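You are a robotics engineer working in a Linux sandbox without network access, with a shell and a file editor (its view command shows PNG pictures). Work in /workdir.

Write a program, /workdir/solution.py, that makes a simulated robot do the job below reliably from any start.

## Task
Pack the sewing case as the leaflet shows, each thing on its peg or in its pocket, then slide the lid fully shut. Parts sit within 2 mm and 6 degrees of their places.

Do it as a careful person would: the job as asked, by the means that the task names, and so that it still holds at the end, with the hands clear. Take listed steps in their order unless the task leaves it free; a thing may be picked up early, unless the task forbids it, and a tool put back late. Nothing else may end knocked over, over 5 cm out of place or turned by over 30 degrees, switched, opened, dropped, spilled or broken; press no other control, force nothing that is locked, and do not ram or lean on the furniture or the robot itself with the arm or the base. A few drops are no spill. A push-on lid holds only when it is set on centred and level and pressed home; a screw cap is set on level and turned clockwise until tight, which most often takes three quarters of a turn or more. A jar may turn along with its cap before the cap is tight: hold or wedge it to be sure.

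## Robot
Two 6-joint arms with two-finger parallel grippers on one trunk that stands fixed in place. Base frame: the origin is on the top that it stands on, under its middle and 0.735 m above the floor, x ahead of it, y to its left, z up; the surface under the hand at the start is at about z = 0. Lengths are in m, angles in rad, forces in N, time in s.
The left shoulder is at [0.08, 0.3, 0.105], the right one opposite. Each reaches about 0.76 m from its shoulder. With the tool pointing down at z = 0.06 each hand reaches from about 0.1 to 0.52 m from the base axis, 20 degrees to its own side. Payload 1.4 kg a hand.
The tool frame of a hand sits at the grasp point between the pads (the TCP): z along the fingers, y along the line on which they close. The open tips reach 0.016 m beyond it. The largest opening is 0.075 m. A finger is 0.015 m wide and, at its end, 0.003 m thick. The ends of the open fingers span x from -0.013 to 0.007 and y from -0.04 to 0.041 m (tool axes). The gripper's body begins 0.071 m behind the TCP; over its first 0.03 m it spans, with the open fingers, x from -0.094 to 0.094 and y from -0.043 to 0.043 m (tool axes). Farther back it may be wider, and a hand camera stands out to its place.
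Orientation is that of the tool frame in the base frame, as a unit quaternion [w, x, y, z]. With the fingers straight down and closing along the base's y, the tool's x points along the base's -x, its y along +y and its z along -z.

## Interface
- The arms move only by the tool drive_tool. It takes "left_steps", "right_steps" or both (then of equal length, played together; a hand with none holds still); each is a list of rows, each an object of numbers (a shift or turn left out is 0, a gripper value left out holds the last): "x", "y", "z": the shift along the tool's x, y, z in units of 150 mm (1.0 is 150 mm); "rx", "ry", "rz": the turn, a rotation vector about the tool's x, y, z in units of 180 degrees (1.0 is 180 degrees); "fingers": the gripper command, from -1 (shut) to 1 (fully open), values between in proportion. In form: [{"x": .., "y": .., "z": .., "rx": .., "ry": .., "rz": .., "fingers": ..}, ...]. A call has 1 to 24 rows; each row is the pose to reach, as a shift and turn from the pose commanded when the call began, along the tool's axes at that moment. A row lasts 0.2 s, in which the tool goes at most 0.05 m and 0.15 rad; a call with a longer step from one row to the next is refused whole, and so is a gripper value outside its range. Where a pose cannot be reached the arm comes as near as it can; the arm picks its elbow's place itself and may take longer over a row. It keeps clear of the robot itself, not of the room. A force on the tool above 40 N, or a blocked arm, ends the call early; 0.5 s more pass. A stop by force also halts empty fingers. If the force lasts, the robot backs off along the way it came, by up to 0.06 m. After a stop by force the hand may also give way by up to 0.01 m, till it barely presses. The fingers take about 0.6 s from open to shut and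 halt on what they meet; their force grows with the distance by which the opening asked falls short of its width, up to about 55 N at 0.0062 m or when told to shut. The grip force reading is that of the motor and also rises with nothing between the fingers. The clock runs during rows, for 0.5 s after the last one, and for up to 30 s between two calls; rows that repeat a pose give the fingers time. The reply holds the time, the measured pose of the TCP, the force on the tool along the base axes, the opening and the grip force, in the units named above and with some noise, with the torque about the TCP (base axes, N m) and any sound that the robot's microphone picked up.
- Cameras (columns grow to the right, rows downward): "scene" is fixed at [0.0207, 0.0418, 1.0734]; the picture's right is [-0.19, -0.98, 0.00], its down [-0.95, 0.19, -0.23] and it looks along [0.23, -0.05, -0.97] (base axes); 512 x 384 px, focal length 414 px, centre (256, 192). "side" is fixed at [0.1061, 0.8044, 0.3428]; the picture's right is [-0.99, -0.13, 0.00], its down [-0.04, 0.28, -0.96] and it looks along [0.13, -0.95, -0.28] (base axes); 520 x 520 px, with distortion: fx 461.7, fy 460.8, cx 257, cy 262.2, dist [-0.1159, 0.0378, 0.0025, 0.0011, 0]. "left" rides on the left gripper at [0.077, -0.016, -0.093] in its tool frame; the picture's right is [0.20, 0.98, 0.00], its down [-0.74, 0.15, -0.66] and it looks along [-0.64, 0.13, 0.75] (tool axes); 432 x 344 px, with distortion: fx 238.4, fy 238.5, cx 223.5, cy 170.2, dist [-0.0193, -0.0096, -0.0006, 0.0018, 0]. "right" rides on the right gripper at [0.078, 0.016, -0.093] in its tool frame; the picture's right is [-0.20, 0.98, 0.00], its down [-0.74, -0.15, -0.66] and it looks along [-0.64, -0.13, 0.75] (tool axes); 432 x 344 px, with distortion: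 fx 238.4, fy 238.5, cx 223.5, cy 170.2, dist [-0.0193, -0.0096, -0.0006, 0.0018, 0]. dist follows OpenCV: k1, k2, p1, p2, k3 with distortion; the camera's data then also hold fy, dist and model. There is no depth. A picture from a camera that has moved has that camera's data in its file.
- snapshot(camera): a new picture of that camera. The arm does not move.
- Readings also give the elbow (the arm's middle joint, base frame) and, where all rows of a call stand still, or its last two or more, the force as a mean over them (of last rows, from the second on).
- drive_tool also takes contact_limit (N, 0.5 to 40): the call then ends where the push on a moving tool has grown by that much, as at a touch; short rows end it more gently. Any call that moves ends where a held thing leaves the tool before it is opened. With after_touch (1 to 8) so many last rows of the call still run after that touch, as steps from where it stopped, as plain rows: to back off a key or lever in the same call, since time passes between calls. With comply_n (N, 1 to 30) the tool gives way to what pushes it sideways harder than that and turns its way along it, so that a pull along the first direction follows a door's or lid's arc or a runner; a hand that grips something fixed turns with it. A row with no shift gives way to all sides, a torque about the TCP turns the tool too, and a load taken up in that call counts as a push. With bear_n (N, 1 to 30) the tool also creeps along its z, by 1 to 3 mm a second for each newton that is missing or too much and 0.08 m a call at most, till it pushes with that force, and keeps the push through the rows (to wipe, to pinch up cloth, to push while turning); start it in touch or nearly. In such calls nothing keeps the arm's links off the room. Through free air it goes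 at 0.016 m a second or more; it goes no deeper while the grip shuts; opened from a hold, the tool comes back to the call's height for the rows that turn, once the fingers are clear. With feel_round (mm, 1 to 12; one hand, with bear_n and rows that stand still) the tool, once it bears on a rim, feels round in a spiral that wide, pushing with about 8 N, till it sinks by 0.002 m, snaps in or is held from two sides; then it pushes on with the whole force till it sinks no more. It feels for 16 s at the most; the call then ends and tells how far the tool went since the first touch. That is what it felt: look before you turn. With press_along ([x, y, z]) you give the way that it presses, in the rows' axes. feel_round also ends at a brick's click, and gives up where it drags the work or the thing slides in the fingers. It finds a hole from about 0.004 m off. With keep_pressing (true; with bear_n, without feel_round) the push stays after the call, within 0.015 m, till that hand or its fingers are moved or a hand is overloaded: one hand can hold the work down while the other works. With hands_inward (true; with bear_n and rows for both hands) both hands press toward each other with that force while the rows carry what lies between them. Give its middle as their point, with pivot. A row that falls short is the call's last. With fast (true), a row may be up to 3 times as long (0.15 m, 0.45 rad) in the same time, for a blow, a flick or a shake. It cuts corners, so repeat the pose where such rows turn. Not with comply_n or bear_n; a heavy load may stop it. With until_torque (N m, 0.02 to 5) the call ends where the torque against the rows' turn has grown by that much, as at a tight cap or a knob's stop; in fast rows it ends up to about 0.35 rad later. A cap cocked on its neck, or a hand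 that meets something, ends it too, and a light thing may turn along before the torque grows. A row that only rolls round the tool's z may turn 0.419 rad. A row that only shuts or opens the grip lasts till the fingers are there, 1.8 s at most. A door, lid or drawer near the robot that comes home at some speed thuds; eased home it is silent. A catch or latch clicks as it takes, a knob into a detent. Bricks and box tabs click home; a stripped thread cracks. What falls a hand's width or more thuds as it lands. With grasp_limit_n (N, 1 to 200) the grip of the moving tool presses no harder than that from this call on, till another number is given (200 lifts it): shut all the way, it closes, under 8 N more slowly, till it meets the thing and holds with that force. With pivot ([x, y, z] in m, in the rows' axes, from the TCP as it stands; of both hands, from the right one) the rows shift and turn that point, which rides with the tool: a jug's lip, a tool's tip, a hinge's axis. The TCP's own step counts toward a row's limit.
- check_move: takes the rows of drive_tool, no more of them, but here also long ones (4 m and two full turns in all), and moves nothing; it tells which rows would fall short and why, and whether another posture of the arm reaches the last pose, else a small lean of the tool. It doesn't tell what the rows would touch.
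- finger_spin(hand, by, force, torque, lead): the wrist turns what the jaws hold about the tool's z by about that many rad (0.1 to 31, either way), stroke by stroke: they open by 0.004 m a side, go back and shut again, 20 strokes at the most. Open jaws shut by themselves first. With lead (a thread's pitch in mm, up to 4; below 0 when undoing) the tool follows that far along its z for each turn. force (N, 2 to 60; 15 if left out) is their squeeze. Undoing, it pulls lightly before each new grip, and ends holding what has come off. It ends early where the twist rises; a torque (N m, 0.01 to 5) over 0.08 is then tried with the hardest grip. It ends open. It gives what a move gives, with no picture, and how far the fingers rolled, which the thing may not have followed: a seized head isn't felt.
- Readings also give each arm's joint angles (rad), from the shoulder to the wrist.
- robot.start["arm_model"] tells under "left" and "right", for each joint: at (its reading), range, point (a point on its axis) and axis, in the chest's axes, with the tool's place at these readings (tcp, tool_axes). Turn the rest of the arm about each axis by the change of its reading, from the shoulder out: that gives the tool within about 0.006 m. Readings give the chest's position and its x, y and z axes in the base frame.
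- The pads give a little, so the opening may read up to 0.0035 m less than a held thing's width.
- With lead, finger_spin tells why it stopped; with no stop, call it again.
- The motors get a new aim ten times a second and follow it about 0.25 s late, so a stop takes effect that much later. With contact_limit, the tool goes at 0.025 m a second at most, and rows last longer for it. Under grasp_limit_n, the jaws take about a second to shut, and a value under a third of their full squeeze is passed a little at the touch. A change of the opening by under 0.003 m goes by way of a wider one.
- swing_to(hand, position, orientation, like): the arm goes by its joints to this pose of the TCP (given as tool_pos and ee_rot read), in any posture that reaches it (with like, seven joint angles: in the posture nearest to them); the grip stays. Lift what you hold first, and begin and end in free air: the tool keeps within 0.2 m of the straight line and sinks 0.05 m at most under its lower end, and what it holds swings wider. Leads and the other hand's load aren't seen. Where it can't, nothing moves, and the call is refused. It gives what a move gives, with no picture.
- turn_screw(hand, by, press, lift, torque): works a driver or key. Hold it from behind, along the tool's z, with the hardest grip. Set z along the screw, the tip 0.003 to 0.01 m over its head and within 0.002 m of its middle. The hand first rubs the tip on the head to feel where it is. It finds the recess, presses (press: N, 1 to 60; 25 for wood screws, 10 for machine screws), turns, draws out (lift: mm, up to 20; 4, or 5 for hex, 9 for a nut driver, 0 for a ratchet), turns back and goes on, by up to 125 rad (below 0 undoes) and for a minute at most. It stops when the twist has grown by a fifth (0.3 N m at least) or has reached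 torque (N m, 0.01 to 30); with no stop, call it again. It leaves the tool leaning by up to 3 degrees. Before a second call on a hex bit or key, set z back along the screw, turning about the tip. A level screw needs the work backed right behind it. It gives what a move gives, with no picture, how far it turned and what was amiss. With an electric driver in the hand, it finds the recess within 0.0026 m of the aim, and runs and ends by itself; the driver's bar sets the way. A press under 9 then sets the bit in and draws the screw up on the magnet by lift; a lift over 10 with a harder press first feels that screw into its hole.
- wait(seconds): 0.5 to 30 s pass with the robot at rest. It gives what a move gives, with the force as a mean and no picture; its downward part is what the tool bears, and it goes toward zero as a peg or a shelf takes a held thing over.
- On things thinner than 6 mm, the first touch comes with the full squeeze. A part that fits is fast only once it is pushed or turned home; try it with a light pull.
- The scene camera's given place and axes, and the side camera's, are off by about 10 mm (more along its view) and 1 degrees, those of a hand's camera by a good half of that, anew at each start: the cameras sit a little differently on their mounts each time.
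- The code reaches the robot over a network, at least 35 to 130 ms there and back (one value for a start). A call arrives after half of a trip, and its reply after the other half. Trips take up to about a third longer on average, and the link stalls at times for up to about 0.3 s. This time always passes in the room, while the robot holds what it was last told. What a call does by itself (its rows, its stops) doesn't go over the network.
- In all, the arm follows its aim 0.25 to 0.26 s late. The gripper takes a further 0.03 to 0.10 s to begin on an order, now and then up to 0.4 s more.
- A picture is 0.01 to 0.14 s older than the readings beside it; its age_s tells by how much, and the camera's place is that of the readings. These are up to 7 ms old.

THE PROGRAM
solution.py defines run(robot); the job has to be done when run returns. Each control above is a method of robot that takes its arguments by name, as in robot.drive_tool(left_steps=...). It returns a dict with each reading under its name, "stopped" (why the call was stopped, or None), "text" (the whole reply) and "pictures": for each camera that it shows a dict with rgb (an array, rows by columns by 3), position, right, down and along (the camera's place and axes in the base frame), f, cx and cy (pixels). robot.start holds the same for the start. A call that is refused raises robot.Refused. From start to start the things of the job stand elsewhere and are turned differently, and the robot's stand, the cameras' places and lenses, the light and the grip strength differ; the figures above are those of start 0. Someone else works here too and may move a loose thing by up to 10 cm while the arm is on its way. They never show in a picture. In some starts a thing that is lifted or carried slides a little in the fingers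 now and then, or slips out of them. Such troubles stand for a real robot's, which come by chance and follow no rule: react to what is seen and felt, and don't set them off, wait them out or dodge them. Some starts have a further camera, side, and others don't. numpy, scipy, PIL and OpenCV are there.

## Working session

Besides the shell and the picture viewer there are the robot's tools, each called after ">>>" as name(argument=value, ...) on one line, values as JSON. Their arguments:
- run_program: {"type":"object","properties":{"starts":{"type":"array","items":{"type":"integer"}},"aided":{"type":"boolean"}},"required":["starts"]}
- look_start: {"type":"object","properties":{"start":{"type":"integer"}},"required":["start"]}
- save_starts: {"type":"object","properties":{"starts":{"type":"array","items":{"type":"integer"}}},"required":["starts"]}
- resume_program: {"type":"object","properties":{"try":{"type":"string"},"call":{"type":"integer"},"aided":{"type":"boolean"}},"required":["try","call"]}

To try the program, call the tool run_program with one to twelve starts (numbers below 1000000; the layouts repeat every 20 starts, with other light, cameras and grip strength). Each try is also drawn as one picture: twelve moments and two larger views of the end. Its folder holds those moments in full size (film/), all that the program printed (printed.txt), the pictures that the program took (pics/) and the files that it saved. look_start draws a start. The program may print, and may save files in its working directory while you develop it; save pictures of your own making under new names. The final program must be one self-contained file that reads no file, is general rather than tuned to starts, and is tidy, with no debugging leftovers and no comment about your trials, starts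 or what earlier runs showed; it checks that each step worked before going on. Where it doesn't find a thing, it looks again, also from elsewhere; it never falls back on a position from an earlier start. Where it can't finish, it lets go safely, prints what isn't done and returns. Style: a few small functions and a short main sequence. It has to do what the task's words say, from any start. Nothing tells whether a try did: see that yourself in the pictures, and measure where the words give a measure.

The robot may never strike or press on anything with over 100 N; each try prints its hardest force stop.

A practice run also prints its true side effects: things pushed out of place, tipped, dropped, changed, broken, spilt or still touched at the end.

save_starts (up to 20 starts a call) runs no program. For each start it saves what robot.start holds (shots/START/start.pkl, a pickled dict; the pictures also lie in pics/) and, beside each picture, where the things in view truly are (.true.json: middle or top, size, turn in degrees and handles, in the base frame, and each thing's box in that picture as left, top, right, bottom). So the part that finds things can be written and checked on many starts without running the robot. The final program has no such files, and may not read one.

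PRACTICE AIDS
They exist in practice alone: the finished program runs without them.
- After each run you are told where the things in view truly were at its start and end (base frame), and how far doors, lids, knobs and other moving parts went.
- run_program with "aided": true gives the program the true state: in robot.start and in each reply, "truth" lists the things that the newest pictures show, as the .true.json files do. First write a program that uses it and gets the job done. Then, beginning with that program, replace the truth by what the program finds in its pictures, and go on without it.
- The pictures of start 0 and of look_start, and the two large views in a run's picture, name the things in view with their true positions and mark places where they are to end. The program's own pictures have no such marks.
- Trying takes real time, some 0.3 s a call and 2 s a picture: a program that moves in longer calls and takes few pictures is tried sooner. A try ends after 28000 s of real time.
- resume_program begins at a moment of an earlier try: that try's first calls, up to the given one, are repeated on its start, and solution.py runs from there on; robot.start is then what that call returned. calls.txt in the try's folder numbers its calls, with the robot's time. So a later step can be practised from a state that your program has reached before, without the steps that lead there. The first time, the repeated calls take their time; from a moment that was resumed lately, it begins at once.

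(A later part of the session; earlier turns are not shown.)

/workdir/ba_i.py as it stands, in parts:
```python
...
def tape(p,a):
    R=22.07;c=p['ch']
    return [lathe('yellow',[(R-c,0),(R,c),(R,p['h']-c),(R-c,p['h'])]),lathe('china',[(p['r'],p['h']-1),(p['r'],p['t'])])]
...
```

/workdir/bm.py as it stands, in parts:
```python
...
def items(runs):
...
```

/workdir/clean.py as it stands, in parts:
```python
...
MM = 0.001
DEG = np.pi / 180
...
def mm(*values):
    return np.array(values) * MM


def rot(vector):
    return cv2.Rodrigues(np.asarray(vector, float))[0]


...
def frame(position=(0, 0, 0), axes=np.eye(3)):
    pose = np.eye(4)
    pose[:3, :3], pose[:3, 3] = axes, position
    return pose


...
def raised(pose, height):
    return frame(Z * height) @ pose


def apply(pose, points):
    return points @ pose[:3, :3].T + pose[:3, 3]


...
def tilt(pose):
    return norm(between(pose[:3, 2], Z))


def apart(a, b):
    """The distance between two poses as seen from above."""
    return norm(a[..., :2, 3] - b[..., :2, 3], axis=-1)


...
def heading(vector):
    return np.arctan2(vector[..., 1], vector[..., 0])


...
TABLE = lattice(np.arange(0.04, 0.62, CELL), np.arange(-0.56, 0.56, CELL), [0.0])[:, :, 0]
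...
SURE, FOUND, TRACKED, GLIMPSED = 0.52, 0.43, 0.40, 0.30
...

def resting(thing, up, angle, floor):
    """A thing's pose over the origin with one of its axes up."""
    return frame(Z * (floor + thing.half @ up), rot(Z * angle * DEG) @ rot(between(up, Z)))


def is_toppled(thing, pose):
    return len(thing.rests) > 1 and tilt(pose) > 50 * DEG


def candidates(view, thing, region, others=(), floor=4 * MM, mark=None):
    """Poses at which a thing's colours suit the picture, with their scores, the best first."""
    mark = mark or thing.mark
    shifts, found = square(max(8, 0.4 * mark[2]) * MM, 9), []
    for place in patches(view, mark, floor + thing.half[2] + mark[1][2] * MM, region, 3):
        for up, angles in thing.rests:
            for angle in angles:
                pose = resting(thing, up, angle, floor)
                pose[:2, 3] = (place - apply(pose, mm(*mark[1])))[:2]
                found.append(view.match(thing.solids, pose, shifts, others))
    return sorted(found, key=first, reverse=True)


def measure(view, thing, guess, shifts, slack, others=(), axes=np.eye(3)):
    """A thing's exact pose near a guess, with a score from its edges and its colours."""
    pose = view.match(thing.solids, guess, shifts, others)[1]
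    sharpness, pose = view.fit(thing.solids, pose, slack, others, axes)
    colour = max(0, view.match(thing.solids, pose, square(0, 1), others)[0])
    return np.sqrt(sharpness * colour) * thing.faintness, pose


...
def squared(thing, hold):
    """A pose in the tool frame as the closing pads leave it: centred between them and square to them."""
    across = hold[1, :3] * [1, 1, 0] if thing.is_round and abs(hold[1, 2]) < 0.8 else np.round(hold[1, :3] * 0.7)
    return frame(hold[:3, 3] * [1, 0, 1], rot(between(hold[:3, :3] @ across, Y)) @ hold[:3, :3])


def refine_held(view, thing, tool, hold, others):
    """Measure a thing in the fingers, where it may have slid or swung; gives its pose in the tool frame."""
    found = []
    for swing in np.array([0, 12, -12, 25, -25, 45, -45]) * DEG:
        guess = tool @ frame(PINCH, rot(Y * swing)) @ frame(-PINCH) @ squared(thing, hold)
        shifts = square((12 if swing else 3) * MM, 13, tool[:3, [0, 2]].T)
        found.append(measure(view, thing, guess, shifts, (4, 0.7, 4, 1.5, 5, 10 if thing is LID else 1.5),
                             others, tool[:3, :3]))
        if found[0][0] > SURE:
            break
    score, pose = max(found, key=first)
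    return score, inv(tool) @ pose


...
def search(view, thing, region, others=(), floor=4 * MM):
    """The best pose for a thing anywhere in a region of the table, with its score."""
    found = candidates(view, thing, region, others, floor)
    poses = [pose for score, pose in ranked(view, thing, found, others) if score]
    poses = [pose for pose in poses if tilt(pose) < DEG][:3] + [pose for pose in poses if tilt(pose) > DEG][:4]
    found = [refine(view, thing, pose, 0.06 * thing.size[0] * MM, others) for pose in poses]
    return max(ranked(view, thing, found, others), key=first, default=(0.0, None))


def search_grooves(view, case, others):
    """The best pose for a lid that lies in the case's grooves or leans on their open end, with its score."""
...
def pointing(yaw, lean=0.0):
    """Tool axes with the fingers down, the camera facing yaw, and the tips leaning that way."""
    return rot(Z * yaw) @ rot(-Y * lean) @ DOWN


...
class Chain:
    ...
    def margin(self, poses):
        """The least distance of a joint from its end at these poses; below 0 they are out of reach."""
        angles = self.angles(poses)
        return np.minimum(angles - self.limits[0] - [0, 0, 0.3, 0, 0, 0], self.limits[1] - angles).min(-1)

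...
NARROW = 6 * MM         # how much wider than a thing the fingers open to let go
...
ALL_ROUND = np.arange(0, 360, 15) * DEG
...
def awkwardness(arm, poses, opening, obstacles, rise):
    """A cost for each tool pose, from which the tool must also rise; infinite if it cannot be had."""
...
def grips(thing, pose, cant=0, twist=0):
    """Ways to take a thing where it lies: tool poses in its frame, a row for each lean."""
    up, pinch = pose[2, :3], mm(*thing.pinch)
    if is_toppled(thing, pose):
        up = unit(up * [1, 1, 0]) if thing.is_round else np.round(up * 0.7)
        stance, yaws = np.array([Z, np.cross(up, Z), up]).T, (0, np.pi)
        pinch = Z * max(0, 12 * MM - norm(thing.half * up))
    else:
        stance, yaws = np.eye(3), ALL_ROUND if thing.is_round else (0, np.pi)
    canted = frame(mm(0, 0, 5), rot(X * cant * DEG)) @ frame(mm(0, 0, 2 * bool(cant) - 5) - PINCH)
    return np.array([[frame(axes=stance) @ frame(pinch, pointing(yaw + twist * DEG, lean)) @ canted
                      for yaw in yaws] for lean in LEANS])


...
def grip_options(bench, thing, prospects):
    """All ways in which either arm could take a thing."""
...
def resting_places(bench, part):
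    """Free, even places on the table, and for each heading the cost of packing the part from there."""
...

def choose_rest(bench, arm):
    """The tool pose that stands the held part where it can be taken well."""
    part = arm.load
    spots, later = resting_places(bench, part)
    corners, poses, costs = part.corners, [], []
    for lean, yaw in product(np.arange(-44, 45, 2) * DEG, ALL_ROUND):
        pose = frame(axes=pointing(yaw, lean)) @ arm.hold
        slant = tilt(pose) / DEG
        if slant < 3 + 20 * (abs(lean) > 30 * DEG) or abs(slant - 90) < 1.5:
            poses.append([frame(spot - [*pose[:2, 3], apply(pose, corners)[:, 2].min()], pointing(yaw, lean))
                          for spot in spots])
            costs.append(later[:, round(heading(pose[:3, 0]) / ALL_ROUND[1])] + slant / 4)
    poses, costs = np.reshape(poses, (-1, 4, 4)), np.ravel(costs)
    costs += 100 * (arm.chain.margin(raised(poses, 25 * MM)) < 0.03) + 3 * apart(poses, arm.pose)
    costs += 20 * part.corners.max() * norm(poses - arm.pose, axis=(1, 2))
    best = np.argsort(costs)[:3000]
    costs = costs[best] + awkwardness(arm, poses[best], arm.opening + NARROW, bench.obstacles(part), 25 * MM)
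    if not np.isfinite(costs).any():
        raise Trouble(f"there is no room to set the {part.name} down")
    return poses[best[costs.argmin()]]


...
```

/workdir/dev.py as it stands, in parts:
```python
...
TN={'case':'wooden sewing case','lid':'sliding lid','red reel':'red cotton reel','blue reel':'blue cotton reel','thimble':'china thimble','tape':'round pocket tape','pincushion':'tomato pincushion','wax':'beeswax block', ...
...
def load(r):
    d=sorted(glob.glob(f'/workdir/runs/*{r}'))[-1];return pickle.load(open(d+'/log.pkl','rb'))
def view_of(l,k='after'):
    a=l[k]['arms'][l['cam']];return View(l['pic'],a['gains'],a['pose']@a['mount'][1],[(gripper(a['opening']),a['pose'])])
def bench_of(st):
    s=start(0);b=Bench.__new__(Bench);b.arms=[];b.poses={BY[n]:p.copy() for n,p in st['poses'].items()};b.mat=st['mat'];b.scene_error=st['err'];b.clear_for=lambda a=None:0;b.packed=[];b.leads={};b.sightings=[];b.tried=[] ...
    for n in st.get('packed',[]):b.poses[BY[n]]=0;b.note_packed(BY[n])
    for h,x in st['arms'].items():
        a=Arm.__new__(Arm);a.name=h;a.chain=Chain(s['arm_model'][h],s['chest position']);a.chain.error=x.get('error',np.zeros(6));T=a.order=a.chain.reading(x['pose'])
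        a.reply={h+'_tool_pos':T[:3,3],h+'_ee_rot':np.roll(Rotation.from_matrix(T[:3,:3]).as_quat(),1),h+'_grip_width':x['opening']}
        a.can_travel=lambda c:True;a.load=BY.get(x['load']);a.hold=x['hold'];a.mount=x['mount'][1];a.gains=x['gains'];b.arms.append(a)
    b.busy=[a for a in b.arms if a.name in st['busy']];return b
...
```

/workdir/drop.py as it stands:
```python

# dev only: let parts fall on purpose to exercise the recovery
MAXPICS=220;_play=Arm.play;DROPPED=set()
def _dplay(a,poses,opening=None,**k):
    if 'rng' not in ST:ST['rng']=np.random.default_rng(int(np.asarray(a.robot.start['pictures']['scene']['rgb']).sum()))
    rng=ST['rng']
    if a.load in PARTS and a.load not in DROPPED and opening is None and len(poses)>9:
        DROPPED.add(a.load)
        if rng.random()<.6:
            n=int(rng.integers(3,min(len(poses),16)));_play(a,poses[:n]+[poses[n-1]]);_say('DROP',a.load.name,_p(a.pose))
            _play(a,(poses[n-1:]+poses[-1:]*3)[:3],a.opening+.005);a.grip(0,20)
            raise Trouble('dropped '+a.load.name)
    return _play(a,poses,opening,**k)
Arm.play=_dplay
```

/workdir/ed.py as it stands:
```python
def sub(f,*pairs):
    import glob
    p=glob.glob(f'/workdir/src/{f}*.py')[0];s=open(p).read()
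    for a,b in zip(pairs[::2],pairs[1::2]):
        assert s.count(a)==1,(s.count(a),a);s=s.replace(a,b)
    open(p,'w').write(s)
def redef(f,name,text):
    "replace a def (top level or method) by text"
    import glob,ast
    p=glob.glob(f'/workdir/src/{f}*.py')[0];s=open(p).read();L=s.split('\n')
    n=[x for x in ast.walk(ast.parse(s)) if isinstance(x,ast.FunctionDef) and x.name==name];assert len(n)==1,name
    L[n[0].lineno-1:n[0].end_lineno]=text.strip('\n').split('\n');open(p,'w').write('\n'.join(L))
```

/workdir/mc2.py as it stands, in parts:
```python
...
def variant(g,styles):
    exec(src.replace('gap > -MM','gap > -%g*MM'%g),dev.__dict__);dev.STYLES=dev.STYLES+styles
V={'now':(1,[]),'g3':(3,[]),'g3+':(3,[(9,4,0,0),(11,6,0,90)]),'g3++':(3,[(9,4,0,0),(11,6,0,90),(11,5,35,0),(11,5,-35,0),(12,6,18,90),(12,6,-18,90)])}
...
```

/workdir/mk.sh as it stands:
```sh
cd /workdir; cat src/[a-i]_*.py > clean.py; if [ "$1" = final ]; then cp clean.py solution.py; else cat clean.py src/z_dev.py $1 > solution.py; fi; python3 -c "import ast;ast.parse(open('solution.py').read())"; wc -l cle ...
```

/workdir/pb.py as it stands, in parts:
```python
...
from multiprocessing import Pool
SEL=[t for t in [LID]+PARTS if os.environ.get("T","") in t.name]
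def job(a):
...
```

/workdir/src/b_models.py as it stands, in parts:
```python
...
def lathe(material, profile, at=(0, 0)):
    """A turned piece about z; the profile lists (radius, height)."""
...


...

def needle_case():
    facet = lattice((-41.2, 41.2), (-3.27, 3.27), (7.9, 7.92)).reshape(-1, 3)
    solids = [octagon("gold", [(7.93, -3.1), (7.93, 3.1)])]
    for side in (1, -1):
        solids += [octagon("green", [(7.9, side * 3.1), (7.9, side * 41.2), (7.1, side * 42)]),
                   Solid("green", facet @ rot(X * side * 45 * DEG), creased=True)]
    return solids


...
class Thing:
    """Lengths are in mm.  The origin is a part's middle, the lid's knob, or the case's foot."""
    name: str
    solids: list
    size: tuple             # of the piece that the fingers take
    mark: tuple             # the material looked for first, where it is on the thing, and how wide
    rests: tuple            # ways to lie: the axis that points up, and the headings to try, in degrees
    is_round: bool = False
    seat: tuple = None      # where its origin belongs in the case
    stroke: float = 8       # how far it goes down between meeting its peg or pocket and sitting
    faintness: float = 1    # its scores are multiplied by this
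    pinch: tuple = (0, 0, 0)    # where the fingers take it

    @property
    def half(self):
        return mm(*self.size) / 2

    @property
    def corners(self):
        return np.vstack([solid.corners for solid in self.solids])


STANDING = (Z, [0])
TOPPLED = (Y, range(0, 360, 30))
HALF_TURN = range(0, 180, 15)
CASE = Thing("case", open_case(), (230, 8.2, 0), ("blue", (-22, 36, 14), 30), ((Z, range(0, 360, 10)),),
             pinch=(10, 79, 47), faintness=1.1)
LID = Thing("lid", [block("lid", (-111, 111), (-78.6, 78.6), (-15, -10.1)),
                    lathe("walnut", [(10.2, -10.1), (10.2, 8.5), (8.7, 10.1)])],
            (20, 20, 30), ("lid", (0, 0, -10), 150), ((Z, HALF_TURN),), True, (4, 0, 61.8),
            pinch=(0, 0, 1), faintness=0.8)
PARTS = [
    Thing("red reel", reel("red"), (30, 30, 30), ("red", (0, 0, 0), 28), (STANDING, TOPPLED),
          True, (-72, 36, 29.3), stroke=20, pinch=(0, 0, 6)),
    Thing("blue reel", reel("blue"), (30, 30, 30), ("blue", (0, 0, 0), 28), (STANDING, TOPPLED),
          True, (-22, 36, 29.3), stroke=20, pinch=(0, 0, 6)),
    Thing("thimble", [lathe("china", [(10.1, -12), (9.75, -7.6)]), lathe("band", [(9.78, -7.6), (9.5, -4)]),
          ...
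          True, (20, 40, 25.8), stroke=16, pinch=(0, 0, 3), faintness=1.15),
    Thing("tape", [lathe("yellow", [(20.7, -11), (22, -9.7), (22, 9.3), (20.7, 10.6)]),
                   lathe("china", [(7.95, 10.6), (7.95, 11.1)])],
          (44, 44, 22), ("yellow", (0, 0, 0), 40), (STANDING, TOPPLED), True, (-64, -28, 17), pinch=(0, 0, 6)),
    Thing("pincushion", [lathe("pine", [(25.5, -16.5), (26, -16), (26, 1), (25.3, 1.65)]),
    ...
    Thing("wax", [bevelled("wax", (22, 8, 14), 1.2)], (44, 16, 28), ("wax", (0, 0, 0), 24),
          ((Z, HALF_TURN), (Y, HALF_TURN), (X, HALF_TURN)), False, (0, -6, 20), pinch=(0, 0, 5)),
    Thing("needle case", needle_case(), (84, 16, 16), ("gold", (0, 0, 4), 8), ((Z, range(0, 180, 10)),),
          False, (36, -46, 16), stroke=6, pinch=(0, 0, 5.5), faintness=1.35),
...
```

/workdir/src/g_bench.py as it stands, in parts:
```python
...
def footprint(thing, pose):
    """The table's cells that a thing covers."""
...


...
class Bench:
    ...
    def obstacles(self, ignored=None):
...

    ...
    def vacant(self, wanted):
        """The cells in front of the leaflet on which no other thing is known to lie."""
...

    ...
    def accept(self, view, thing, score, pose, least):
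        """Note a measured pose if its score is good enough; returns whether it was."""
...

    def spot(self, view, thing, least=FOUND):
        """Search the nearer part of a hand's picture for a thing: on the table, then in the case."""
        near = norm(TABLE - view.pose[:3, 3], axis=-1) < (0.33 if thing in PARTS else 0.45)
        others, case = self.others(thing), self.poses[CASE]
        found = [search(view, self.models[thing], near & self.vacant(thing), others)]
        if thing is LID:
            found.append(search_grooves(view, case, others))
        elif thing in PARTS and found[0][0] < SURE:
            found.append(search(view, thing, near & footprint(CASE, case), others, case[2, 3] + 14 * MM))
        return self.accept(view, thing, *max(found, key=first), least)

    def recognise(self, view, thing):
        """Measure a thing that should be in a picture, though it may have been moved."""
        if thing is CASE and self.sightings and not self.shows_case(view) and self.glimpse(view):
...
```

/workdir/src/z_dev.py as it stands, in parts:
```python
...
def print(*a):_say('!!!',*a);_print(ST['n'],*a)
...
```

View /workdir/v/a.png

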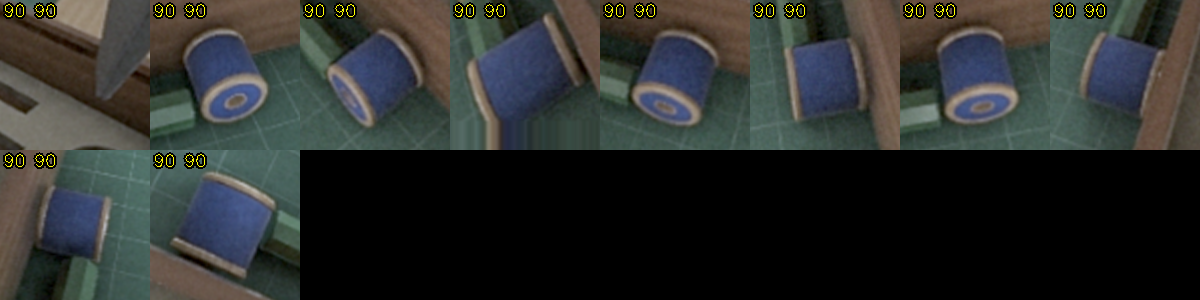

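```bash
cd /workdir && python3 - <<'E'
from ed import *
sub('b_','''    "gold":''','''    "underside": ((0.08, -0.60), (0.22, -1.35), 0.09, (3.7, 5.6)),
    "cream": ((0, 0), (0.10, -0.45), 0.09, (4.0, 5.8)),
    "gold":''',
"# ways to lie: the axis that points up, and the headings to try, in degrees","# ways to lie: the turn from upright and the headings to try, in degrees",
'''STANDING = (Z, [0])
TOPPLED = (Y, range(0, 360, 30))
HALF_TURN = range(0, 180, 15)
''','''UPRIGHT, ON_SIDE, ON_END, INVERTED = 0 * X, 90 * X, 90 * Y, 180 * X
ANY_WAY_UP = ((UPRIGHT, [0]), (ON_SIDE, range(0, 360, 30)), (INVERTED, [0]))
HALF_TURN = range(0, 180, 15)
''','((Z, range(0, 360, 10)),)','((UPRIGHT, range(0, 360, 10)),)','((Z, HALF_TURN),), True','((UPRIGHT, HALF_TURN),), True',
'((Z, HALF_TURN), (Y, HALF_TURN), (X, HALF_TURN))','((UPRIGHT, HALF_TURN), (ON_SIDE, HALF_TURN), (ON_END, HALF_TURN))',
'((Z, range(0, 180, 10)),)','((UPRIGHT, range(0, 180, 10)),)',
'''    Thing("tape", [lathe("yellow", [(20.7, -11), (22, -9.7), (22, 9.3), (20.7, 10.6)]),
                   lathe("china", [(7.95, 10.6), (7.95, 11.1)])],
          (44, 44, 22), ("yellow", (0, 0, 0), 40), (STANDING, TOPPLED), True, (-64, -28, 17), pinch=(0, 0, 6)),''',
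'''    Thing("tape", tape(), (44, 44, 22), ("yellow", (0, 0, 0), 40), (STANDING, TOPPLED),
          True, (-64, -28, 17), pinch=(0, 0, 6)),''',
'''def needle_case():''','''def tape():
    return [lathe("underside", [(8, -11.1), (8, -11)]), lathe("yellow", [(20.7, -11), (22, -9.7), (22, -1.1)]),
            lathe("cream", [(22, -1.1), (22, 0.9)]), lathe("yellow", [(22, 0.9), (22, 9.3), (20.7, 10.6)]),
            lathe("china", [(7.95, 10.6), (7.95, 11.1)])]


def needle_case():''')
p='src/b_models.py';s=open(p).read().replace('(STANDING, TOPPLED)','ANY_WAY_UP');open(p,'w').write(s)
redef('d_','resting','''
def resting(thing, tip, angle, floor):
    """A thing's pose over the origin, tipped and turned by so many degrees."""
    axes = rot(Z * angle * DEG) @ rot(tip * DEG)
    return frame(Z * (floor + thing.half @ np.abs(axes[2])), axes)
''')
sub('d_','for up, angles in thing.rests','for tip, angles in thing.rests','resting(thing, up, angle, floor)\n','resting(thing, tip, angle, floor)\n',
'''    poses = [pose for pose in poses if tilt(pose) < DEG][:3] + [pose for pose in poses if tilt(pose) > DEG][:4]
''','''    poses = sum(([pose for pose in poses if round(pose[2, 2]) == up][:3 + (up == 0)] for up in (1, 0, -1)), [])
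''',
'''        found.append(measure(view, thing, guess, shifts, (4, 0.7, 4, 1.5, 5, 10 if thing is LID else 1.5),
                             others, tool[:3, :3]))
''','''        slack = (4, 0.7, 4, 1.5, 5, 10 if thing is LID else 1.5)
        score, pose = measure(view, thing, guess, shifts, slack, others, tool[:3, :3])
        found.append((score * (1 - 0.25 * abs(swing)), pose))
''')
sub('f_','gap > -MM','gap > -3 * MM','''    if is_toppled(thing, pose):
        up =''','''    if is_toppled(thing, pose) and up[2] > -0.7:
        up =''','''        stance, yaws = np.eye(3), ALL_ROUND if thing.is_round else (0, np.pi)''','''        stance, yaws = rot(X * np.pi * (up[2] < 0)), ALL_ROUND if thing.is_round else (0, np.pi)''')
redef('h_','choose_rest','''
def choose_rest(bench, arm):
    """The tool pose that sets the held part where it can be taken well: upright if possible, else on its side."""
    part, leans = arm.load, np.arange(-44, 45, 2) * DEG
    slants = np.array([tilt(frame(axes=pointing(0, lean)) @ arm.hold) for lean in leans]) / DEG
    slants = np.where(slants < 23, slants, 90 + abs(slants - 90))
    spots, later = resting_places(bench, part)
    corners, poses, costs = part.corners, [], []
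    for k, yaw in product(slants.argsort()[:6], ALL_ROUND):
        pose = frame(axes=pointing(yaw, leans[k])) @ arm.hold
        foot = [*pose[:2, 3], apply(pose, corners)[:, 2].min()]
        poses += [frame(spot - foot) @ pose for spot in spots]
        costs.append(later[:, round(heading(pose[:3, 0]) / ALL_ROUND[1])] + slants[k] / 4)
    poses, costs = np.array(poses) @ inv(arm.hold), np.ravel(costs)
    costs += 100 * (arm.chain.margin(raised(poses, 25 * MM)) < 0.03) + 3 * apart(poses, arm.pose)
    costs += 20 * part.corners.max() * norm(poses - arm.pose, axis=(1, 2))
    best = np.argsort(costs)[:3000]
    costs = costs[best] + awkwardness(arm, poses[best], arm.opening + NARROW, bench.obstacles(part), 25 * MM)
    return poses[best[costs.argmin()]] if costs.min() < np.inf else arm.source @ inv(arm.hold)
''')
redef('g_','spot','''
    def spot(self, view, thing, least=FOUND):
        """Search the nearer part of a hand's picture for a thing: on the table, then in the case and on the lid."""
        near = norm(TABLE - view.pose[:3, 3], axis=-1) < (0.33 if thing in PARTS else 0.45)
        others = self.others(thing)
        found = [search(view, self.models[thing], near & self.vacant(thing), others)]
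        if thing is LID:
            found.append(search_grooves(view, self.poses[CASE], others))
        elif thing in PARTS and found[0][0] < SURE:
            found += [search(view, thing, near & footprint(base, pose), others, apply(pose, mm(*base.mark[1]))[2])
                      for base, pose in self.poses.items() if base not in PARTS]
        return self.accept(view, thing, *max(found, key=first), least)
''')
E
sh mk.sh drop.py; export OMP_NUM_THREADS=1; T=tape python3 hb.py $(cat R2) 027_start6{1,2,3,4,5,6,7,8,9}
cat > t.py <<'E'
from dev import *
for r,k,n in(('028_start90',15,'blue reel'),('028_start77',36,'thimble')):
    b=bench_of(load(r)['log'][k]['after']);o=sorted(grip_options(b,BY[n],part_prospects),key=first);print(r,len(o),o and o[0].cost)
L=load('028_start74')['log'];b=bench_of(L[71]['after']);print(tilt(choose_rest(b,b.arms[1])@b.arms[1].hold)/DEG)
for k in(34,35,39,40):
    l=L[k];b=bench_of(l['after']);P=BY['tape'];s,p=search(view_of(l),P,b.vacant(P),b.others(P));print(k,'%.2f'%s,s and round(tilt(p)/DEG))
o=min(grip_options(b,P,part_prospects),key=first) if b.poses.update({P:p}) is None else 0;a=o.arm;a.load=P;a.hold=squared(P,inv(o.tool)@p);a.source=p;print(o.cost,tilt(o.tool)/DEG,tilt(choose_rest(b,a)@a.hold)/DEG)
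E
python3 t.py
```

```text
1657 clean.py
tape        52 score 0.63 min 0.00 ray 0.2 sd 0.8  perp 0.5 z -0.0 52:25=3.3 59:29=-2.2 52:26=2.2 66:26=1.5 44:25=1.2 44:24=1.2
028_start90 2 28.997849639729893
028_start77 24 14.321795621094592
3.846809858651409
34 0.60 179
35 0.63 179
39 0.65 179
40 0.61 179
20.20637494647427 141.999999999787 97.66520837715522
```

```bash
cd /workdir && sed -i 's/SEL=\[t for t in \[LID\]+PARTS/SEL=[t for t in [LID]*("T" in os.environ)+PARTS/' pb.py && OMP_NUM_THREADS=1 timeout 570 python3 pb.py 027_start6{1,2,3,4,8} 024_start55 024_start59 028_start90 | cut -c1-260
```

```text
red reel 19 med 0.66 low 0.31@55:6 0.40@55:14 0.41@63:9 | false 0.33@59:7 0.34@62:5 0.40@62:6 | miss | held 0.61@64:15 0.65@64:14 | tilt
blue reel 46 med 0.57 low 0.16@64:12 0.19@90:12 0.22@90:26 | false 0.22@61:6 0.51@59:1 0.58@68:1 | miss | held 0.62@59:16 0.64@59:15 | tilt 89:0.16@64:12 90:0.19@90:12 9:0.29@55:21 7:0.50@55:24
thimble 29 med 0.72 low 0.49@55:17 0.49@68:6 0.52@59:19 | false 0.35@63:9 0.36@55:6 0.36@55:4 | miss | held 0.46@68:23 0.51@62:21 | tilt 8:0.57@68:7
tape 31 med 0.76 low 0.55@59:24 0.61@90:27 0.61@63:33 | false 0.14@90:32 0.16@59:5 0.17@55:13 | miss | held 0.00@59:29 0.54@64:30 | tilt
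pincushion 31 med 0.65 low 0.10@55:1 0.26@90:32 0.38@59:13 | false 0.37@90:2 0.38@68:33 0.39@64:27 | miss | held 0.57@68:35 0.61@63:39 | tilt 90:0.10@55:1 176:0.26@90:32
wax 33 med 0.84 low 0.21@90:29 0.28@90:31 0.37@61:28 | false 0.27@61:14 0.28@64:18 0.30@64:23 | miss | held 0.69@64:41 0.74@64:40 | tilt 90:0.28@90:31 90:0.42@68:24
needle case 50 med 0.67 low 0.12@90:16 0.41@59:5 0.42@68:33 | false 0.30@59:4 0.31@61:28 0.32@55:23 | miss | held 0.44@64:47 0.54@62:41 | tilt 17:0.67@90:21 9:0.69@90:27 10:0.69@90:23
```

>>> run_program(starts=[90,77,74,78,80,81], aided=true)

```text
start 90: the program ran to its end; ended at 1015 s after 607 calls; force stops 0; side effects: none; picture: runs/029_start90/film.png
truly, at the start (base frame, m): wooden sewing case middle [0.39, -0.015, 0.035], turned 0.0 degrees; red cotton reel middle [0.345, 0.291, 0.021], turned -156.0 degrees; blue cotton reel middle [0.2, -0.048, 0.021], turned -91.0 degrees; china thimble middle [0.345, 0.111, 0.018], turned 79.0 degrees; tomato pincushion middle [0.212, 0.185, 0.023], turned 128.0 degrees; round pocket tape middle [0.251, -0.237, 0.017], turned 61.0 degrees; beeswax block middle [0.122, 0.039, 0.014], turned -118.0 degrees; green needle case middle [0.25, 0.03, 0.014], turned 159.0 degrees; sliding lid middle [0.398, -0.298, 0.019], turned 105.0 degrees; sewing case project board middle [0.355, -0.01, 0.003], turned -90.0 degrees; sewing case leaflet middle [0.637, -0.059, 0.133], turned -88.0 degrees
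truly, at the end (base frame, m): wooden sewing case middle [0.365, -0.001, 0.035], turned -84.0 degrees; red cotton reel middle [0.393, 0.074, 0.035], turned 17.0 degrees; blue cotton reel middle [0.399, 0.025, 0.035], turned -61.0 degrees; china thimble middle [0.406, -0.016, 0.032], turned -54.0 degrees; tomato pincushion middle [0.392, -0.061, 0.029], turned -68.0 degrees; round pocket tape middle [0.33, 0.061, 0.023], turned 17.0 degrees; beeswax block middle [0.359, -0.002, 0.026], turned 96.0 degrees; green needle case middle [0.323, -0.042, 0.022], turned -174.0 degrees; sliding lid middle [0.366, -0.005, 0.066], turned 96.0 degrees; sewing case project board middle [0.355, -0.01, 0.003], turned -90.0 degrees
44 Trying again: dropped red reel
94 Trying again: dropped blue reel
174 Trying again: dropped tape
225 Trying again: dropped pincushion
280 Trying again: dropped wax
solution.py:1712: RuntimeWarning: invalid value encountered in arcsin
  _wrap(G,'take',lambda r,b,t,*a:_say(' took',t.name,'w %.1f'%(r.opening*1000),r.hold[:3,3]*1000,'axis',np.arcsin(r.hold[:2,2])/DEG))
483 Trying again: the needle case is not properly in the fingers
486 Trying again: dropped needle case

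start 77: the program ran to its end; ended at 921 s after 494 calls; force stops 0; side effects: none; picture: runs/029_start77/film.png
truly, at the start (base frame, m): wooden sewing case middle [0.391, -0.011, 0.035], turned 0.0 degrees; red cotton reel middle [0.197, 0.276, 0.015], turned 28.0 degrees; blue cotton reel middle [0.282, -0.465, 0.021], turned -86.0 degrees; china thimble middle [0.295, 0.117, 0.018], turned 7.0 degrees; tomato pincushion middle [0.232, 0.165, 0.023], turned 108.0 degrees; round pocket tape middle [0.222, -0.412, 0.017], turned 76.0 degrees; beeswax block middle [0.53, 0.162, 0.014], turned -125.0 degrees; green needle case middle [0.246, -0.093, 0.014], turned -152.0 degrees; sliding lid middle [0.403, -0.417, 0.019], turned -88.0 degrees; sewing case project board middle [0.352, -0.13, 0.003], turned -88.0 degrees; sewing case leaflet middle [0.635, -0.11, 0.133], turned -90.0 degrees; folded pink t-shirt middle [0.247, 0.695, 0.031], turned -89.0 degrees
truly, at the end (base frame, m): wooden sewing case middle [0.391, -0.011, 0.035], turned 0.0 degrees; red cotton reel middle [0.319, 0.024, 0.035], turned 45.0 degrees; blue cotton reel middle [0.369, 0.024, 0.035], turned 56.0 degrees; china thimble middle [0.383, 0.05, 0.029], turned 162.0 degrees; tomato pincushion middle [0.232, 0.165, 0.023], turned 108.0 degrees; round pocket tape middle [0.222, -0.412, 0.017], turned 76.0 degrees; beeswax block middle [0.53, 0.162, 0.014], turned -125.0 degrees; green needle case middle [0.246, -0.093, 0.014], turned -152.0 degrees; sliding lid middle [0.403, -0.417, 0.019], turned -88.0 degrees; folded pink t-shirt middle [0.247, 0.695, 0.031], turned -89.0 degrees; sewing case project board middle [0.352, -0.13, 0.003], turned -88.0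 degrees
116 Trying again: dropped thimble
186 Trying again: the fingers missed the thimble
202 Trying again: the fingers missed the thimble
218 Trying again: the fingers missed the thimble
289 Trying again: the fingers missed the thimble
327 Trying again: the fingers missed the thimble
412 Trying again: the fingers missed the thimble
430 Trying again: the fingers missed the thimble
454 Trying again: the fingers missed the thimble
492 Trying again: the fingers missed the thimble
492 Stopped because the thimble would not go into its place. Not in place: thimble, tape, pincushion, wax, needle case, lid.

start 74: the program ran to its end; ended at 612 s after 392 calls; force stops 0; side effects: none; picture: runs/029_start74/film.png
truly, at the start (base frame, m): wooden sewing case middle [0.415, -0.2, 0.035], turned -99.0 degrees; red cotton reel middle [0.302, 0.248, 0.019], turned 118.0 degrees; blue cotton reel middle [0.124, -0.031, 0.015], turned 177.0 degrees; china thimble middle [0.267, 0.167, 0.018], turned -74.0 degrees; tomato pincushion middle [0.349, 0.046, 0.023], turned -164.0 degrees; round pocket tape middle [0.204, -0.141, 0.017], turned -86.0 degrees; beeswax block middle [0.36, 0.309, 0.014], turned -49.0 degrees; green needle case middle [0.25, -0.07, 0.014], turned 157.0 degrees; sliding lid middle [0.427, -0.439, 0.019], turned 173.0 degrees; sewing case project board middle [0.355, -0.11, 0.003], turned -90.0 degrees; sewing case leaflet middle [0.647, -0.1, 0.133], turned -91.0 degrees; folded pink t-shirt middle [0.247, 0.695, 0.031], turned -89.0 degrees; folded pink t-shirt middle [0.25, 0.699, 0.01], turned -91.0 degrees
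truly, at the end (base frame, m): wooden sewing case middle [0.392, -0.14, 0.035], turned -96.0 degrees; red cotton reel middle [0.435, -0.073, 0.035], turned 75.0 degrees; blue cotton reel middle [0.43, -0.122, 0.035], turned 98.0 degrees; china thimble middle [0.429, -0.164, 0.032], turned -139.0 degrees; tomato pincushion middle [0.407, -0.204, 0.029], turned -129.0 degrees; round pocket tape middle [0.371, -0.074, 0.023], turned -166.0 degrees; beeswax block middle [0.386, -0.139, 0.026], turned -96.0 degrees; green needle case middle [0.299, -0.116, 0.014], turned 166.0 degrees; sliding lid middle [0.427, -0.439, 0.019], turned 173.0 degrees; folded pink t-shirt middle [0.247, 0.695, 0.031], turned -89.0 degrees; folded pink t-shirt middle [0.25, 0.699, 0.01], turned -91.0 degrees; sewing case project board middle [0.355, -0.11, 0.003], turned -90.0 degrees
137 Trying again: dropped tape
235 Trying again: dropped wax
298 Trying again: dropped needle case
338 Trying again: the right arm stopped: stopped in row 3 (right hand): the held thing left the tool; the commanded pose is now the measured one
344 Trying again: no hand can take the needle case
350 Trying again: no hand can take the needle case
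356 Trying again: no hand can take the needle case
363 Trying again: no hand can take the needle case
369 Trying again: no hand can take the needle case
375 Trying again: no hand can take the needle case
382 Trying again: no hand can take the needle case
390 Trying again: no hand can take the needle case
390 Stopped because the needle case would not go into its place. Not in place: needle case, lid.

start 78: the program ran to its end; ended at 387 s after 256 calls; force stops 0; side effects: sc thimble is still touched; picture: runs/029_start78/film.png
truly, at the start (base frame, m): wooden sewing case middle [0.385, -0.03, 0.035], turned -90.0 degrees; red cotton reel middle [0.499, 0.307, 0.015], turned -179.0 degrees; blue cotton reel middle [0.222, -0.324, 0.021], turned 155.0 degrees; china thimble middle [0.252, 0.05, 0.018], turned -177.0 degrees; tomato pincushion middle [0.477, 0.233, 0.023], turned -20.0 degrees; round pocket tape middle [0.248, -0.122, 0.017], turned -103.0 degrees; beeswax block middle [0.222, 0.232, 0.02], turned 1.0 degrees; green needle case middle [0.25, -0.02, 0.014], turned -175.0 degrees; sliding lid middle [0.415, -0.288, 0.019], turned -90.0 degrees; sewing case project board middle [0.355, -0.06, 0.003], turned -90.0 degrees; sewing case leaflet middle [0.635, -0.042, 0.133], turned -92.0 degrees
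truly, at the end (base frame, m): wooden sewing case middle [0.387, -0.029, 0.035], turned -90.0 degrees; red cotton reel middle [0.423, 0.042, 0.035], turned 146.0 degrees; blue cotton reel middle [0.423, -0.008, 0.035], turned 177.0 degrees; china thimble middle [0.25, 0.124, 0.111], turned 82.0 degrees; tomato pincushion middle [0.478, 0.233, 0.023], turned -20.0 degrees; round pocket tape middle [0.248, -0.122, 0.017], turned -103.0 degrees; beeswax block middle [0.223, 0.232, 0.02], turned 1.0 degrees; green needle case middle [0.25, -0.02, 0.014], turned -173.0 degrees; sliding lid middle [0.415, -0.288, 0.019], turned -90.0 degrees; sewing case project board middle [0.356, -0.06, 0.003], turned -90.0 degrees; folded pink t-shirt middle [0.247, 0.745, 0.031], turned -89.0 degrees; folded pink t-shirt middle [0.25, 0.749, 0.01], turned -91.0 degrees; sewing case leaflet middle [0.635, -0.042, 0.133], turned -92.0 degrees
40 Trying again: dropped red reel
95 Trying again: dropped blue reel
149 Trying again: dropped thimble
182 Trying again: the fingers missed the thimble
215 Trying again: the fingers missed the thimble
242 Trying again: the right arm stopped: out of reach
244 Trying again: the right arm stopped: out of reach
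246 Trying again: the right arm stopped: out of reach
248 Trying again: the right arm stopped: out of reach
250 Trying again: the right arm stopped: out of reach
252 Trying again: the right arm stopped: out of reach
254 Trying again: the right arm stopped: out of reach
254 Stopped because the thimble would not go into its place. Not in place: thimble, tape, pincushion, wax, needle case, lid.
256 The hands could not be cleared: the right arm stopped: out of reach

start 80: the program ran to its end; ended at 1134 s after 616 calls; force stops 0; side effects: sc cushion is still touched; picture: runs/029_start80/film.png
truly, at the start (base frame, m): wooden sewing case middle [0.385, -0.033, 0.035], turned -90.0 degrees; red cotton reel middle [0.38, 0.231, 0.021], turned 157.0 degrees; blue cotton reel middle [0.502, -0.174, 0.021], turned 155.0 degrees; china thimble middle [0.407, 0.167, 0.018], turned 82.0 degrees; tomato pincushion middle [0.185, 0.162, 0.021], turned 155.0 degrees; round pocket tape middle [0.177, -0.328, 0.014], turned 10.0 degrees; beeswax block middle [0.391, 0.307, 0.017], turned -52.0 degrees; green needle case middle [0.25, -0.023, 0.014], turned 177.0 degrees; sliding lid middle [0.328, -0.399, 0.019], turned 91.0 degrees; sewing case project board middle [0.355, -0.063, 0.003], turned -90.0 degrees; sewing case leaflet middle [0.643, -0.121, 0.133], turned -90.0 degrees
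truly, at the end (base frame, m): wooden sewing case middle [0.386, -0.033, 0.035], turned -90.0 degrees; red cotton reel middle [0.421, 0.039, 0.035], turned 80.0 degrees; blue cotton reel middle [0.421, -0.011, 0.035], turned -138.0 degrees; china thimble middle [0.426, -0.053, 0.032], turned 12.0 degrees; tomato pincushion middle [0.257, 0.177, 0.047], turned 82.0 degrees; round pocket tape middle [0.358, 0.032, 0.023], turned 22.0 degrees; beeswax block middle [0.391, 0.307, 0.017], turned -52.0 degrees; green needle case middle [0.25, -0.023, 0.014], turned 177.0 degrees; sliding lid middle [0.328, -0.399, 0.019], turned 91.0 degrees; sewing case project board middle [0.355, -0.063, 0.003], turned -90.0 degrees; folded pink t-shirt middle [0.247, 0.745, 0.031], turned -89.0 degrees; folded pink t-shirt middle [0.25, 0.749, 0.01], turned -91.0 degrees
105 Trying again: dropped blue reel
204 Trying again: the fingers missed the tape
266 Trying again: dropped pincushion
524 Trying again: the fingers missed the pincushion
595 Trying again: the right arm stopped: out of reach
598 Trying again: the right arm stopped: out of reach
601 Trying again: the right arm stopped: out of reach
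604 Trying again: the right arm stopped: out of reach
607 Trying again: the right arm stopped: out of reach
610 Trying again: the right arm stopped: out of reach
613 Trying again: the right arm stopped: out of reach
613 Stopped because the pincushion would not go into its place. Not in place: pincushion, wax, needle case, lid.
616 The hands could not be cleared: the right arm stopped: out of reach

start 81: the program ran to its end; ended at 1568 s after 761 calls; force stops 0; side effects: none; picture: runs/029_start81/film.png
truly, at the start (base frame, m): wooden sewing case middle [0.367, 0.05, 0.035], turned -91.0 degrees; red cotton reel middle [0.407, 0.458, 0.015], turned 166.0 degrees; blue cotton reel middle [0.183, -0.036, 0.021], turned 90.0 degrees; china thimble middle [0.238, 0.223, 0.018], turned -64.0 degrees; tomato pincushion middle [0.195, 0.155, 0.023], turned 146.0 degrees; round pocket tape middle [0.224, -0.126, 0.017], turned -85.0 degrees; beeswax block middle [0.347, 0.324, 0.02], turned -7.0 degrees; green needle case middle [0.232, 0.061, 0.014], turned 178.0 degrees; sliding lid middle [0.38, -0.284, 0.019], turned -71.0 degrees; sewing case project board middle [0.337, 0.02, 0.003], turned -91.0 degrees; sewing case leaflet middle [0.631, 0.016, 0.133], turned -89.0 degrees
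truly, at the end (base frame, m): wooden sewing case middle [0.367, 0.05, 0.035], turned -91.0 degrees; red cotton reel middle [0.403, 0.121, 0.035], turned 42.0 degrees; blue cotton reel middle [0.403, 0.071, 0.035], turned 138.0 degrees; china thimble middle [0.406, 0.029, 0.032], turned -79.0 degrees; tomato pincushion middle [0.36, 0.058, 0.037], turned 82.0 degrees; round pocket tape middle [0.339, 0.114, 0.023], turned -162.0 degrees; beeswax block middle [0.347, 0.324, 0.02], turned -7.0 degrees; green needle case middle [0.232, 0.061, 0.014], turned 178.0 degrees; sliding lid middle [0.38, -0.284, 0.019], turned -71.0 degrees; sewing case project board middle [0.337, 0.02, 0.003], turned -91.0 degrees
74 Trying again: dropped blue reel
185 Trying again: dropped pincushion
310 Trying again: the left arm stopped: stopped in row 7 (left hand): the held thing left the tool; the commanded pose is now the measured one
502 Trying again: the fingers missed the pincushion
528 Trying again: no hand can take the pincushion
580 Trying again: the pincushion does not stay where it was seen
626 Trying again: the pincushion does not stay where it was seen
641 Trying again: no hand can take the pincushion
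687 Trying again: the pincushion does not stay where it was seen
718 Trying again: the pincushion does not stay where it was seen
759 Trying again: the fingers missed the pincushion
759 Stopped because the pincushion would not go into its place. Not in place: pincushion, wax, needle case, lid.
```

```bash
cd /workdir && f(){ grep -m1 -B$3 -A$4 "$2" runs/029_start$1/trace.txt | grep -v "track case True\| cal \|settle" | cut -c1-105; echo; }; f 78 "out of reach" 9 3; f 80 "out of reach" 6 2; f 74 "STOPPED" 16 14; f 90 "not properly" 14 0; cat > t.py <<'E'
from dev import *
np.set_printoptions(precision=2,suppress=True,linewidth=160)
for r,ns in(('029_start78',(241,243)),('029_start80',(594,597))):
    D=load(r)
    for n,f,k,x in D['moves']:
        if n in ns:print(n,f,len(k.get('right_steps',[])),[l[:330] for l in x['text'].split('\n') if 'reach' in l],x['right_joint angles'])
print(np.array(D['model']['arm_model']['right']['range']).T)
E
python3 t.py
```

```text
224 pic 34 right
224   spot thimble True 0.75 [279.5   4.7  15. ] h-49 t85.0
225  grip right [274.6   4.   22.3] h-139 t39.8 open 29 cost 14.6
238  took thimble w 18.6 [ 5.  -0.  11.6] axis [53.3 -0. ]
240 pic 35 right
240   held 0.70 [ 6.2 -0.2  9.2] axis [54.8 -0.3]
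240  rest [223.4 138.6  22. ] h-15 t44.0
242 !!! Trying again: the right arm stopped: out of reach
242  rest [223.4 138.6  22. ] h-15 t44.0
244 !!! Trying again: the right arm stopped: out of reach
244  rest [223.4 138.6  22. ] h-15 t44.0

583  grip right [243.  163.7  35. ] h-120 t38.0 open 68 cost 20.2
589  took pincushion w 51.1 [0.5 0.  9.2] axis [37.8  0. ]
591 pic 133 right
591   held 0.60 [-0.4  0.   7.8] axis [34.4  0.1]
591  rest [252.8 184.   37.6] h-0 t44.0
595 !!! Trying again: the right arm stopped: out of reach
595  rest [252.8 184.   37.6] h-0 t44.0
598 !!! Trying again: the right arm stopped: out of reach

305  grip right [ 294.9 -118.5   26.6] h-95 t13.0 open 25 cost 16.0
307 pic 52 right
307   spot needle case True 0.59 [ 299.8 -113.8   10.8] h86 t5.1
307  no option of 0
308  grip right [ 294.9 -113.5   22.2] h-94 t24.0 open 25 cost 21.4
310 pic 53 right
310   spot needle case True 0.56 [ 298.8 -111.9    8.2] h87 t10.9
310  no option of 0
311  grip right [ 295.9 -111.7   20.3] h-92 t15.0 open 25 cost 24.8
313 pic 54 right
313   spot needle case True 0.60 [ 299.9 -115.6   12.1] h85 t4.5
314  grip right [ 295.  -115.3   23.5] h-95 t24.0 open 25 cost 20.2
337 STOPPED stopped in row 3 (right hand): the held thing left the tool; the commanded pose is now the me
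338 !!! Trying again: the right arm stopped: stopped in row 3 (right hand): the held thing left the tool;
338 locate case
341 pic 55 right
341 locate needle case
344 pic 56 right
344   spot needle case True 0.50 [ 295.6 -117.2   12.6] h86 t9.6
344  no option of 0
344 !!! Trying again: no hand can take the needle case
344 locate case
347 pic 57 right

468   seated wax True 0.88 [ 0.3 -0.3  0.1] h-0 t0.5
471 pic 72 left
471   seated wax True 0.83 [ 0.2 -0.2  0.2] h-0 t0.2
471 ===== needle case cpu 128
473  grip right [249.   33.2  26. ] h-95 t10.3 open 25 cost 11.3
475 pic 73 right
475   spot needle case True 0.63 [248.9  26.6  14.7] h88 t0.3
476  grip right [246.2  26.7  26.9] h-92 t13.0 open 25 cost 8.5
481  took needle case w 16.0 [ 0.9  0.  13.5] axis [-0.3 -0. ]
483 pic 74 right
483   held 0.35 [-2.  -0.1 18.8] axis [1.7 0.2]
483 !!! Trying again: the needle case is not properly in the fingers

241 drive_tool 24 ['right hand out of reach, approached as far as the arm can: row 20 (row 20: the arm would meet the other arm; short by 0.005 m and 0.052 rad)'] [1.503, 0.834, 0.0, 0.962, 1.372, 2.264, -1.138]
243 drive_tool 8 ['right hand out of reach, approached as far as the arm can: row 3 (row 3: the arm would meet the other arm; short by 0.004 m and 0.052 rad)'] [1.503, 0.838, 0.0, 0.955, 1.382, 2.264, -1.168]
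594 drive_tool 5 ['right hand out of reach, approached as far as the arm can: row 4 (row 4: the arm would meet the other arm; short by 0.005 m and 0.0 rad)'] [1.433, 0.906, 0.0, 1.058, 1.11, 2.299, -1.756]
597 drive_tool 4 ['right hand out of reach, approached as far as the arm can: row 3 (row 3: the arm would meet the other arm; short by 0.006 m and 0.0 rad)'] [1.433, 0.906, 0.0, 1.079, 1.108, 2.299, -1.759]
[[-2.58 -1.54  0.    0.03 -1.54  0.03 -2.06]
 [ 3.02  2.06  0.    3.05  1.54  3.11  2.06]]
```

```bash
cd /workdir && f(){ grep -m$5 -B$3 -A$4 "$2" runs/029_start$1/trace.txt | grep -v "track case True\| cal \|!!!" | cut -c1-95; echo; }; f 78 "missed" 6 0 2; f 77 "missed" 5 0 2; f 80 "missed" 5 0 2; cat > t.py <<'E'
from dev import *
for r,n in(('029_start80','pincushion'),('029_start81','pincushion'),('029_start90','pincushion'),('029_start78','thimble'),('029_start77','thimble'),('029_start80','tape')):
    last=None;row=[]
    for k,l in enumerate(load(r)['log']):
        x=l['truth'].get(TN[n])
        if x and (last is None or norm(np.subtract(x['centre'],last))>.004):last=x['centre'];row.append('%d:(%d,%d,%d)t%d'%(k,*np.multiply(last,1000),x['tilt']))
    print(r[-2:],n,*row)
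E
python3 t.py
```

```text
156  grip right [272.9   8.2  21.7] h-141 t45.6 open 29 cost 13.2
158 pic 28 right
158   spot thimble True 0.72 [278.5  10.2  17. ] h-49 t84.3
159  grip right [273.6   9.5  24.3] h-139 t39.8 open 29 cost 10.2
179    settle 9 [ 5.3 -7.4 49.5]
--
189  grip right [274.8   7.5  21.6] h-140 t39.8 open 29 cost 17.9
191 pic 31 right
191   spot thimble True 0.73 [279.6   8.4  15.9] h-49 t84.8
192  grip right [274.7   7.7  23.2] h-139 t39.8 open 29 cost 12.8
212    settle 9 [-0.7  2.9 40. ]

178 pic 40 left
178   spot thimble True 0.87 [375.1  38.2  30.2] h-22 t89.9
179  grip left [375.1  38.2  41.2] h68 t53.3 open 36 cost 22.7
183    settle 2 [-0.6 -0.   0.5]
--
195 pic 43 left
195   spot thimble True 0.72 [375.   38.   30.4] h-21 t88.1
196  grip left [375.   38.   41.4] h69 t90.0 open 36 cost 25.3
199    settle 1 [-0.5  0.4 -1.3]

195  grip right [ 178.7 -339.    33.6] h106 t9.1 open 60 cost 2.5
197 pic 38 right
197   spot tape True 0.75 [ 189.3 -321.9    8.1] h2 t7.8
198  grip right [ 188.1 -323.4   22.9] h121 t9.5 open 60 cost 1.4
201    settle 1 [-0.8 -0.6  0.1]
--
514   spot pincushion False 0.38 [313.3  60.3  30.1] h94 t80.8
514   track pincushion True 0.43 [323.2  71.   29.3] h92 t78.6
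515  grip left [321.4  70.9  38.1] h92 t11.4 open 45 cost 25.9
521    settle 4 [-0.4 -0.7 -0.1]

80 pincushion 0:(185,162,21)t11 49:(379,-63,37)t180 112:(379,-63,58)t179 113:(237,161,23)t180 133:(239,157,58)t179
81 pincushion 0:(195,155,23)t0 33:(357,48,37)t180 71:(360,58,37)t180
90 pincushion 0:(212,185,23)t0 39:(359,107,23)t0 42:(444,13,94)t2 43:(453,6,37)t2 44:(452,7,29)t0 85:(392,-61,29)t0
78 thimble 0:(252,50,18)t0 26:(286,7,15)t94 35:(287,9,60)t94
77 thimble 0:(295,117,18)t0 22:(382,50,29)t94
80 tape 0:(177,-328,14)t9 39:(148,-417,11)t0 44:(359,26,102)t1 45:(357,31,40)t1 46:(357,31,23)t0
```

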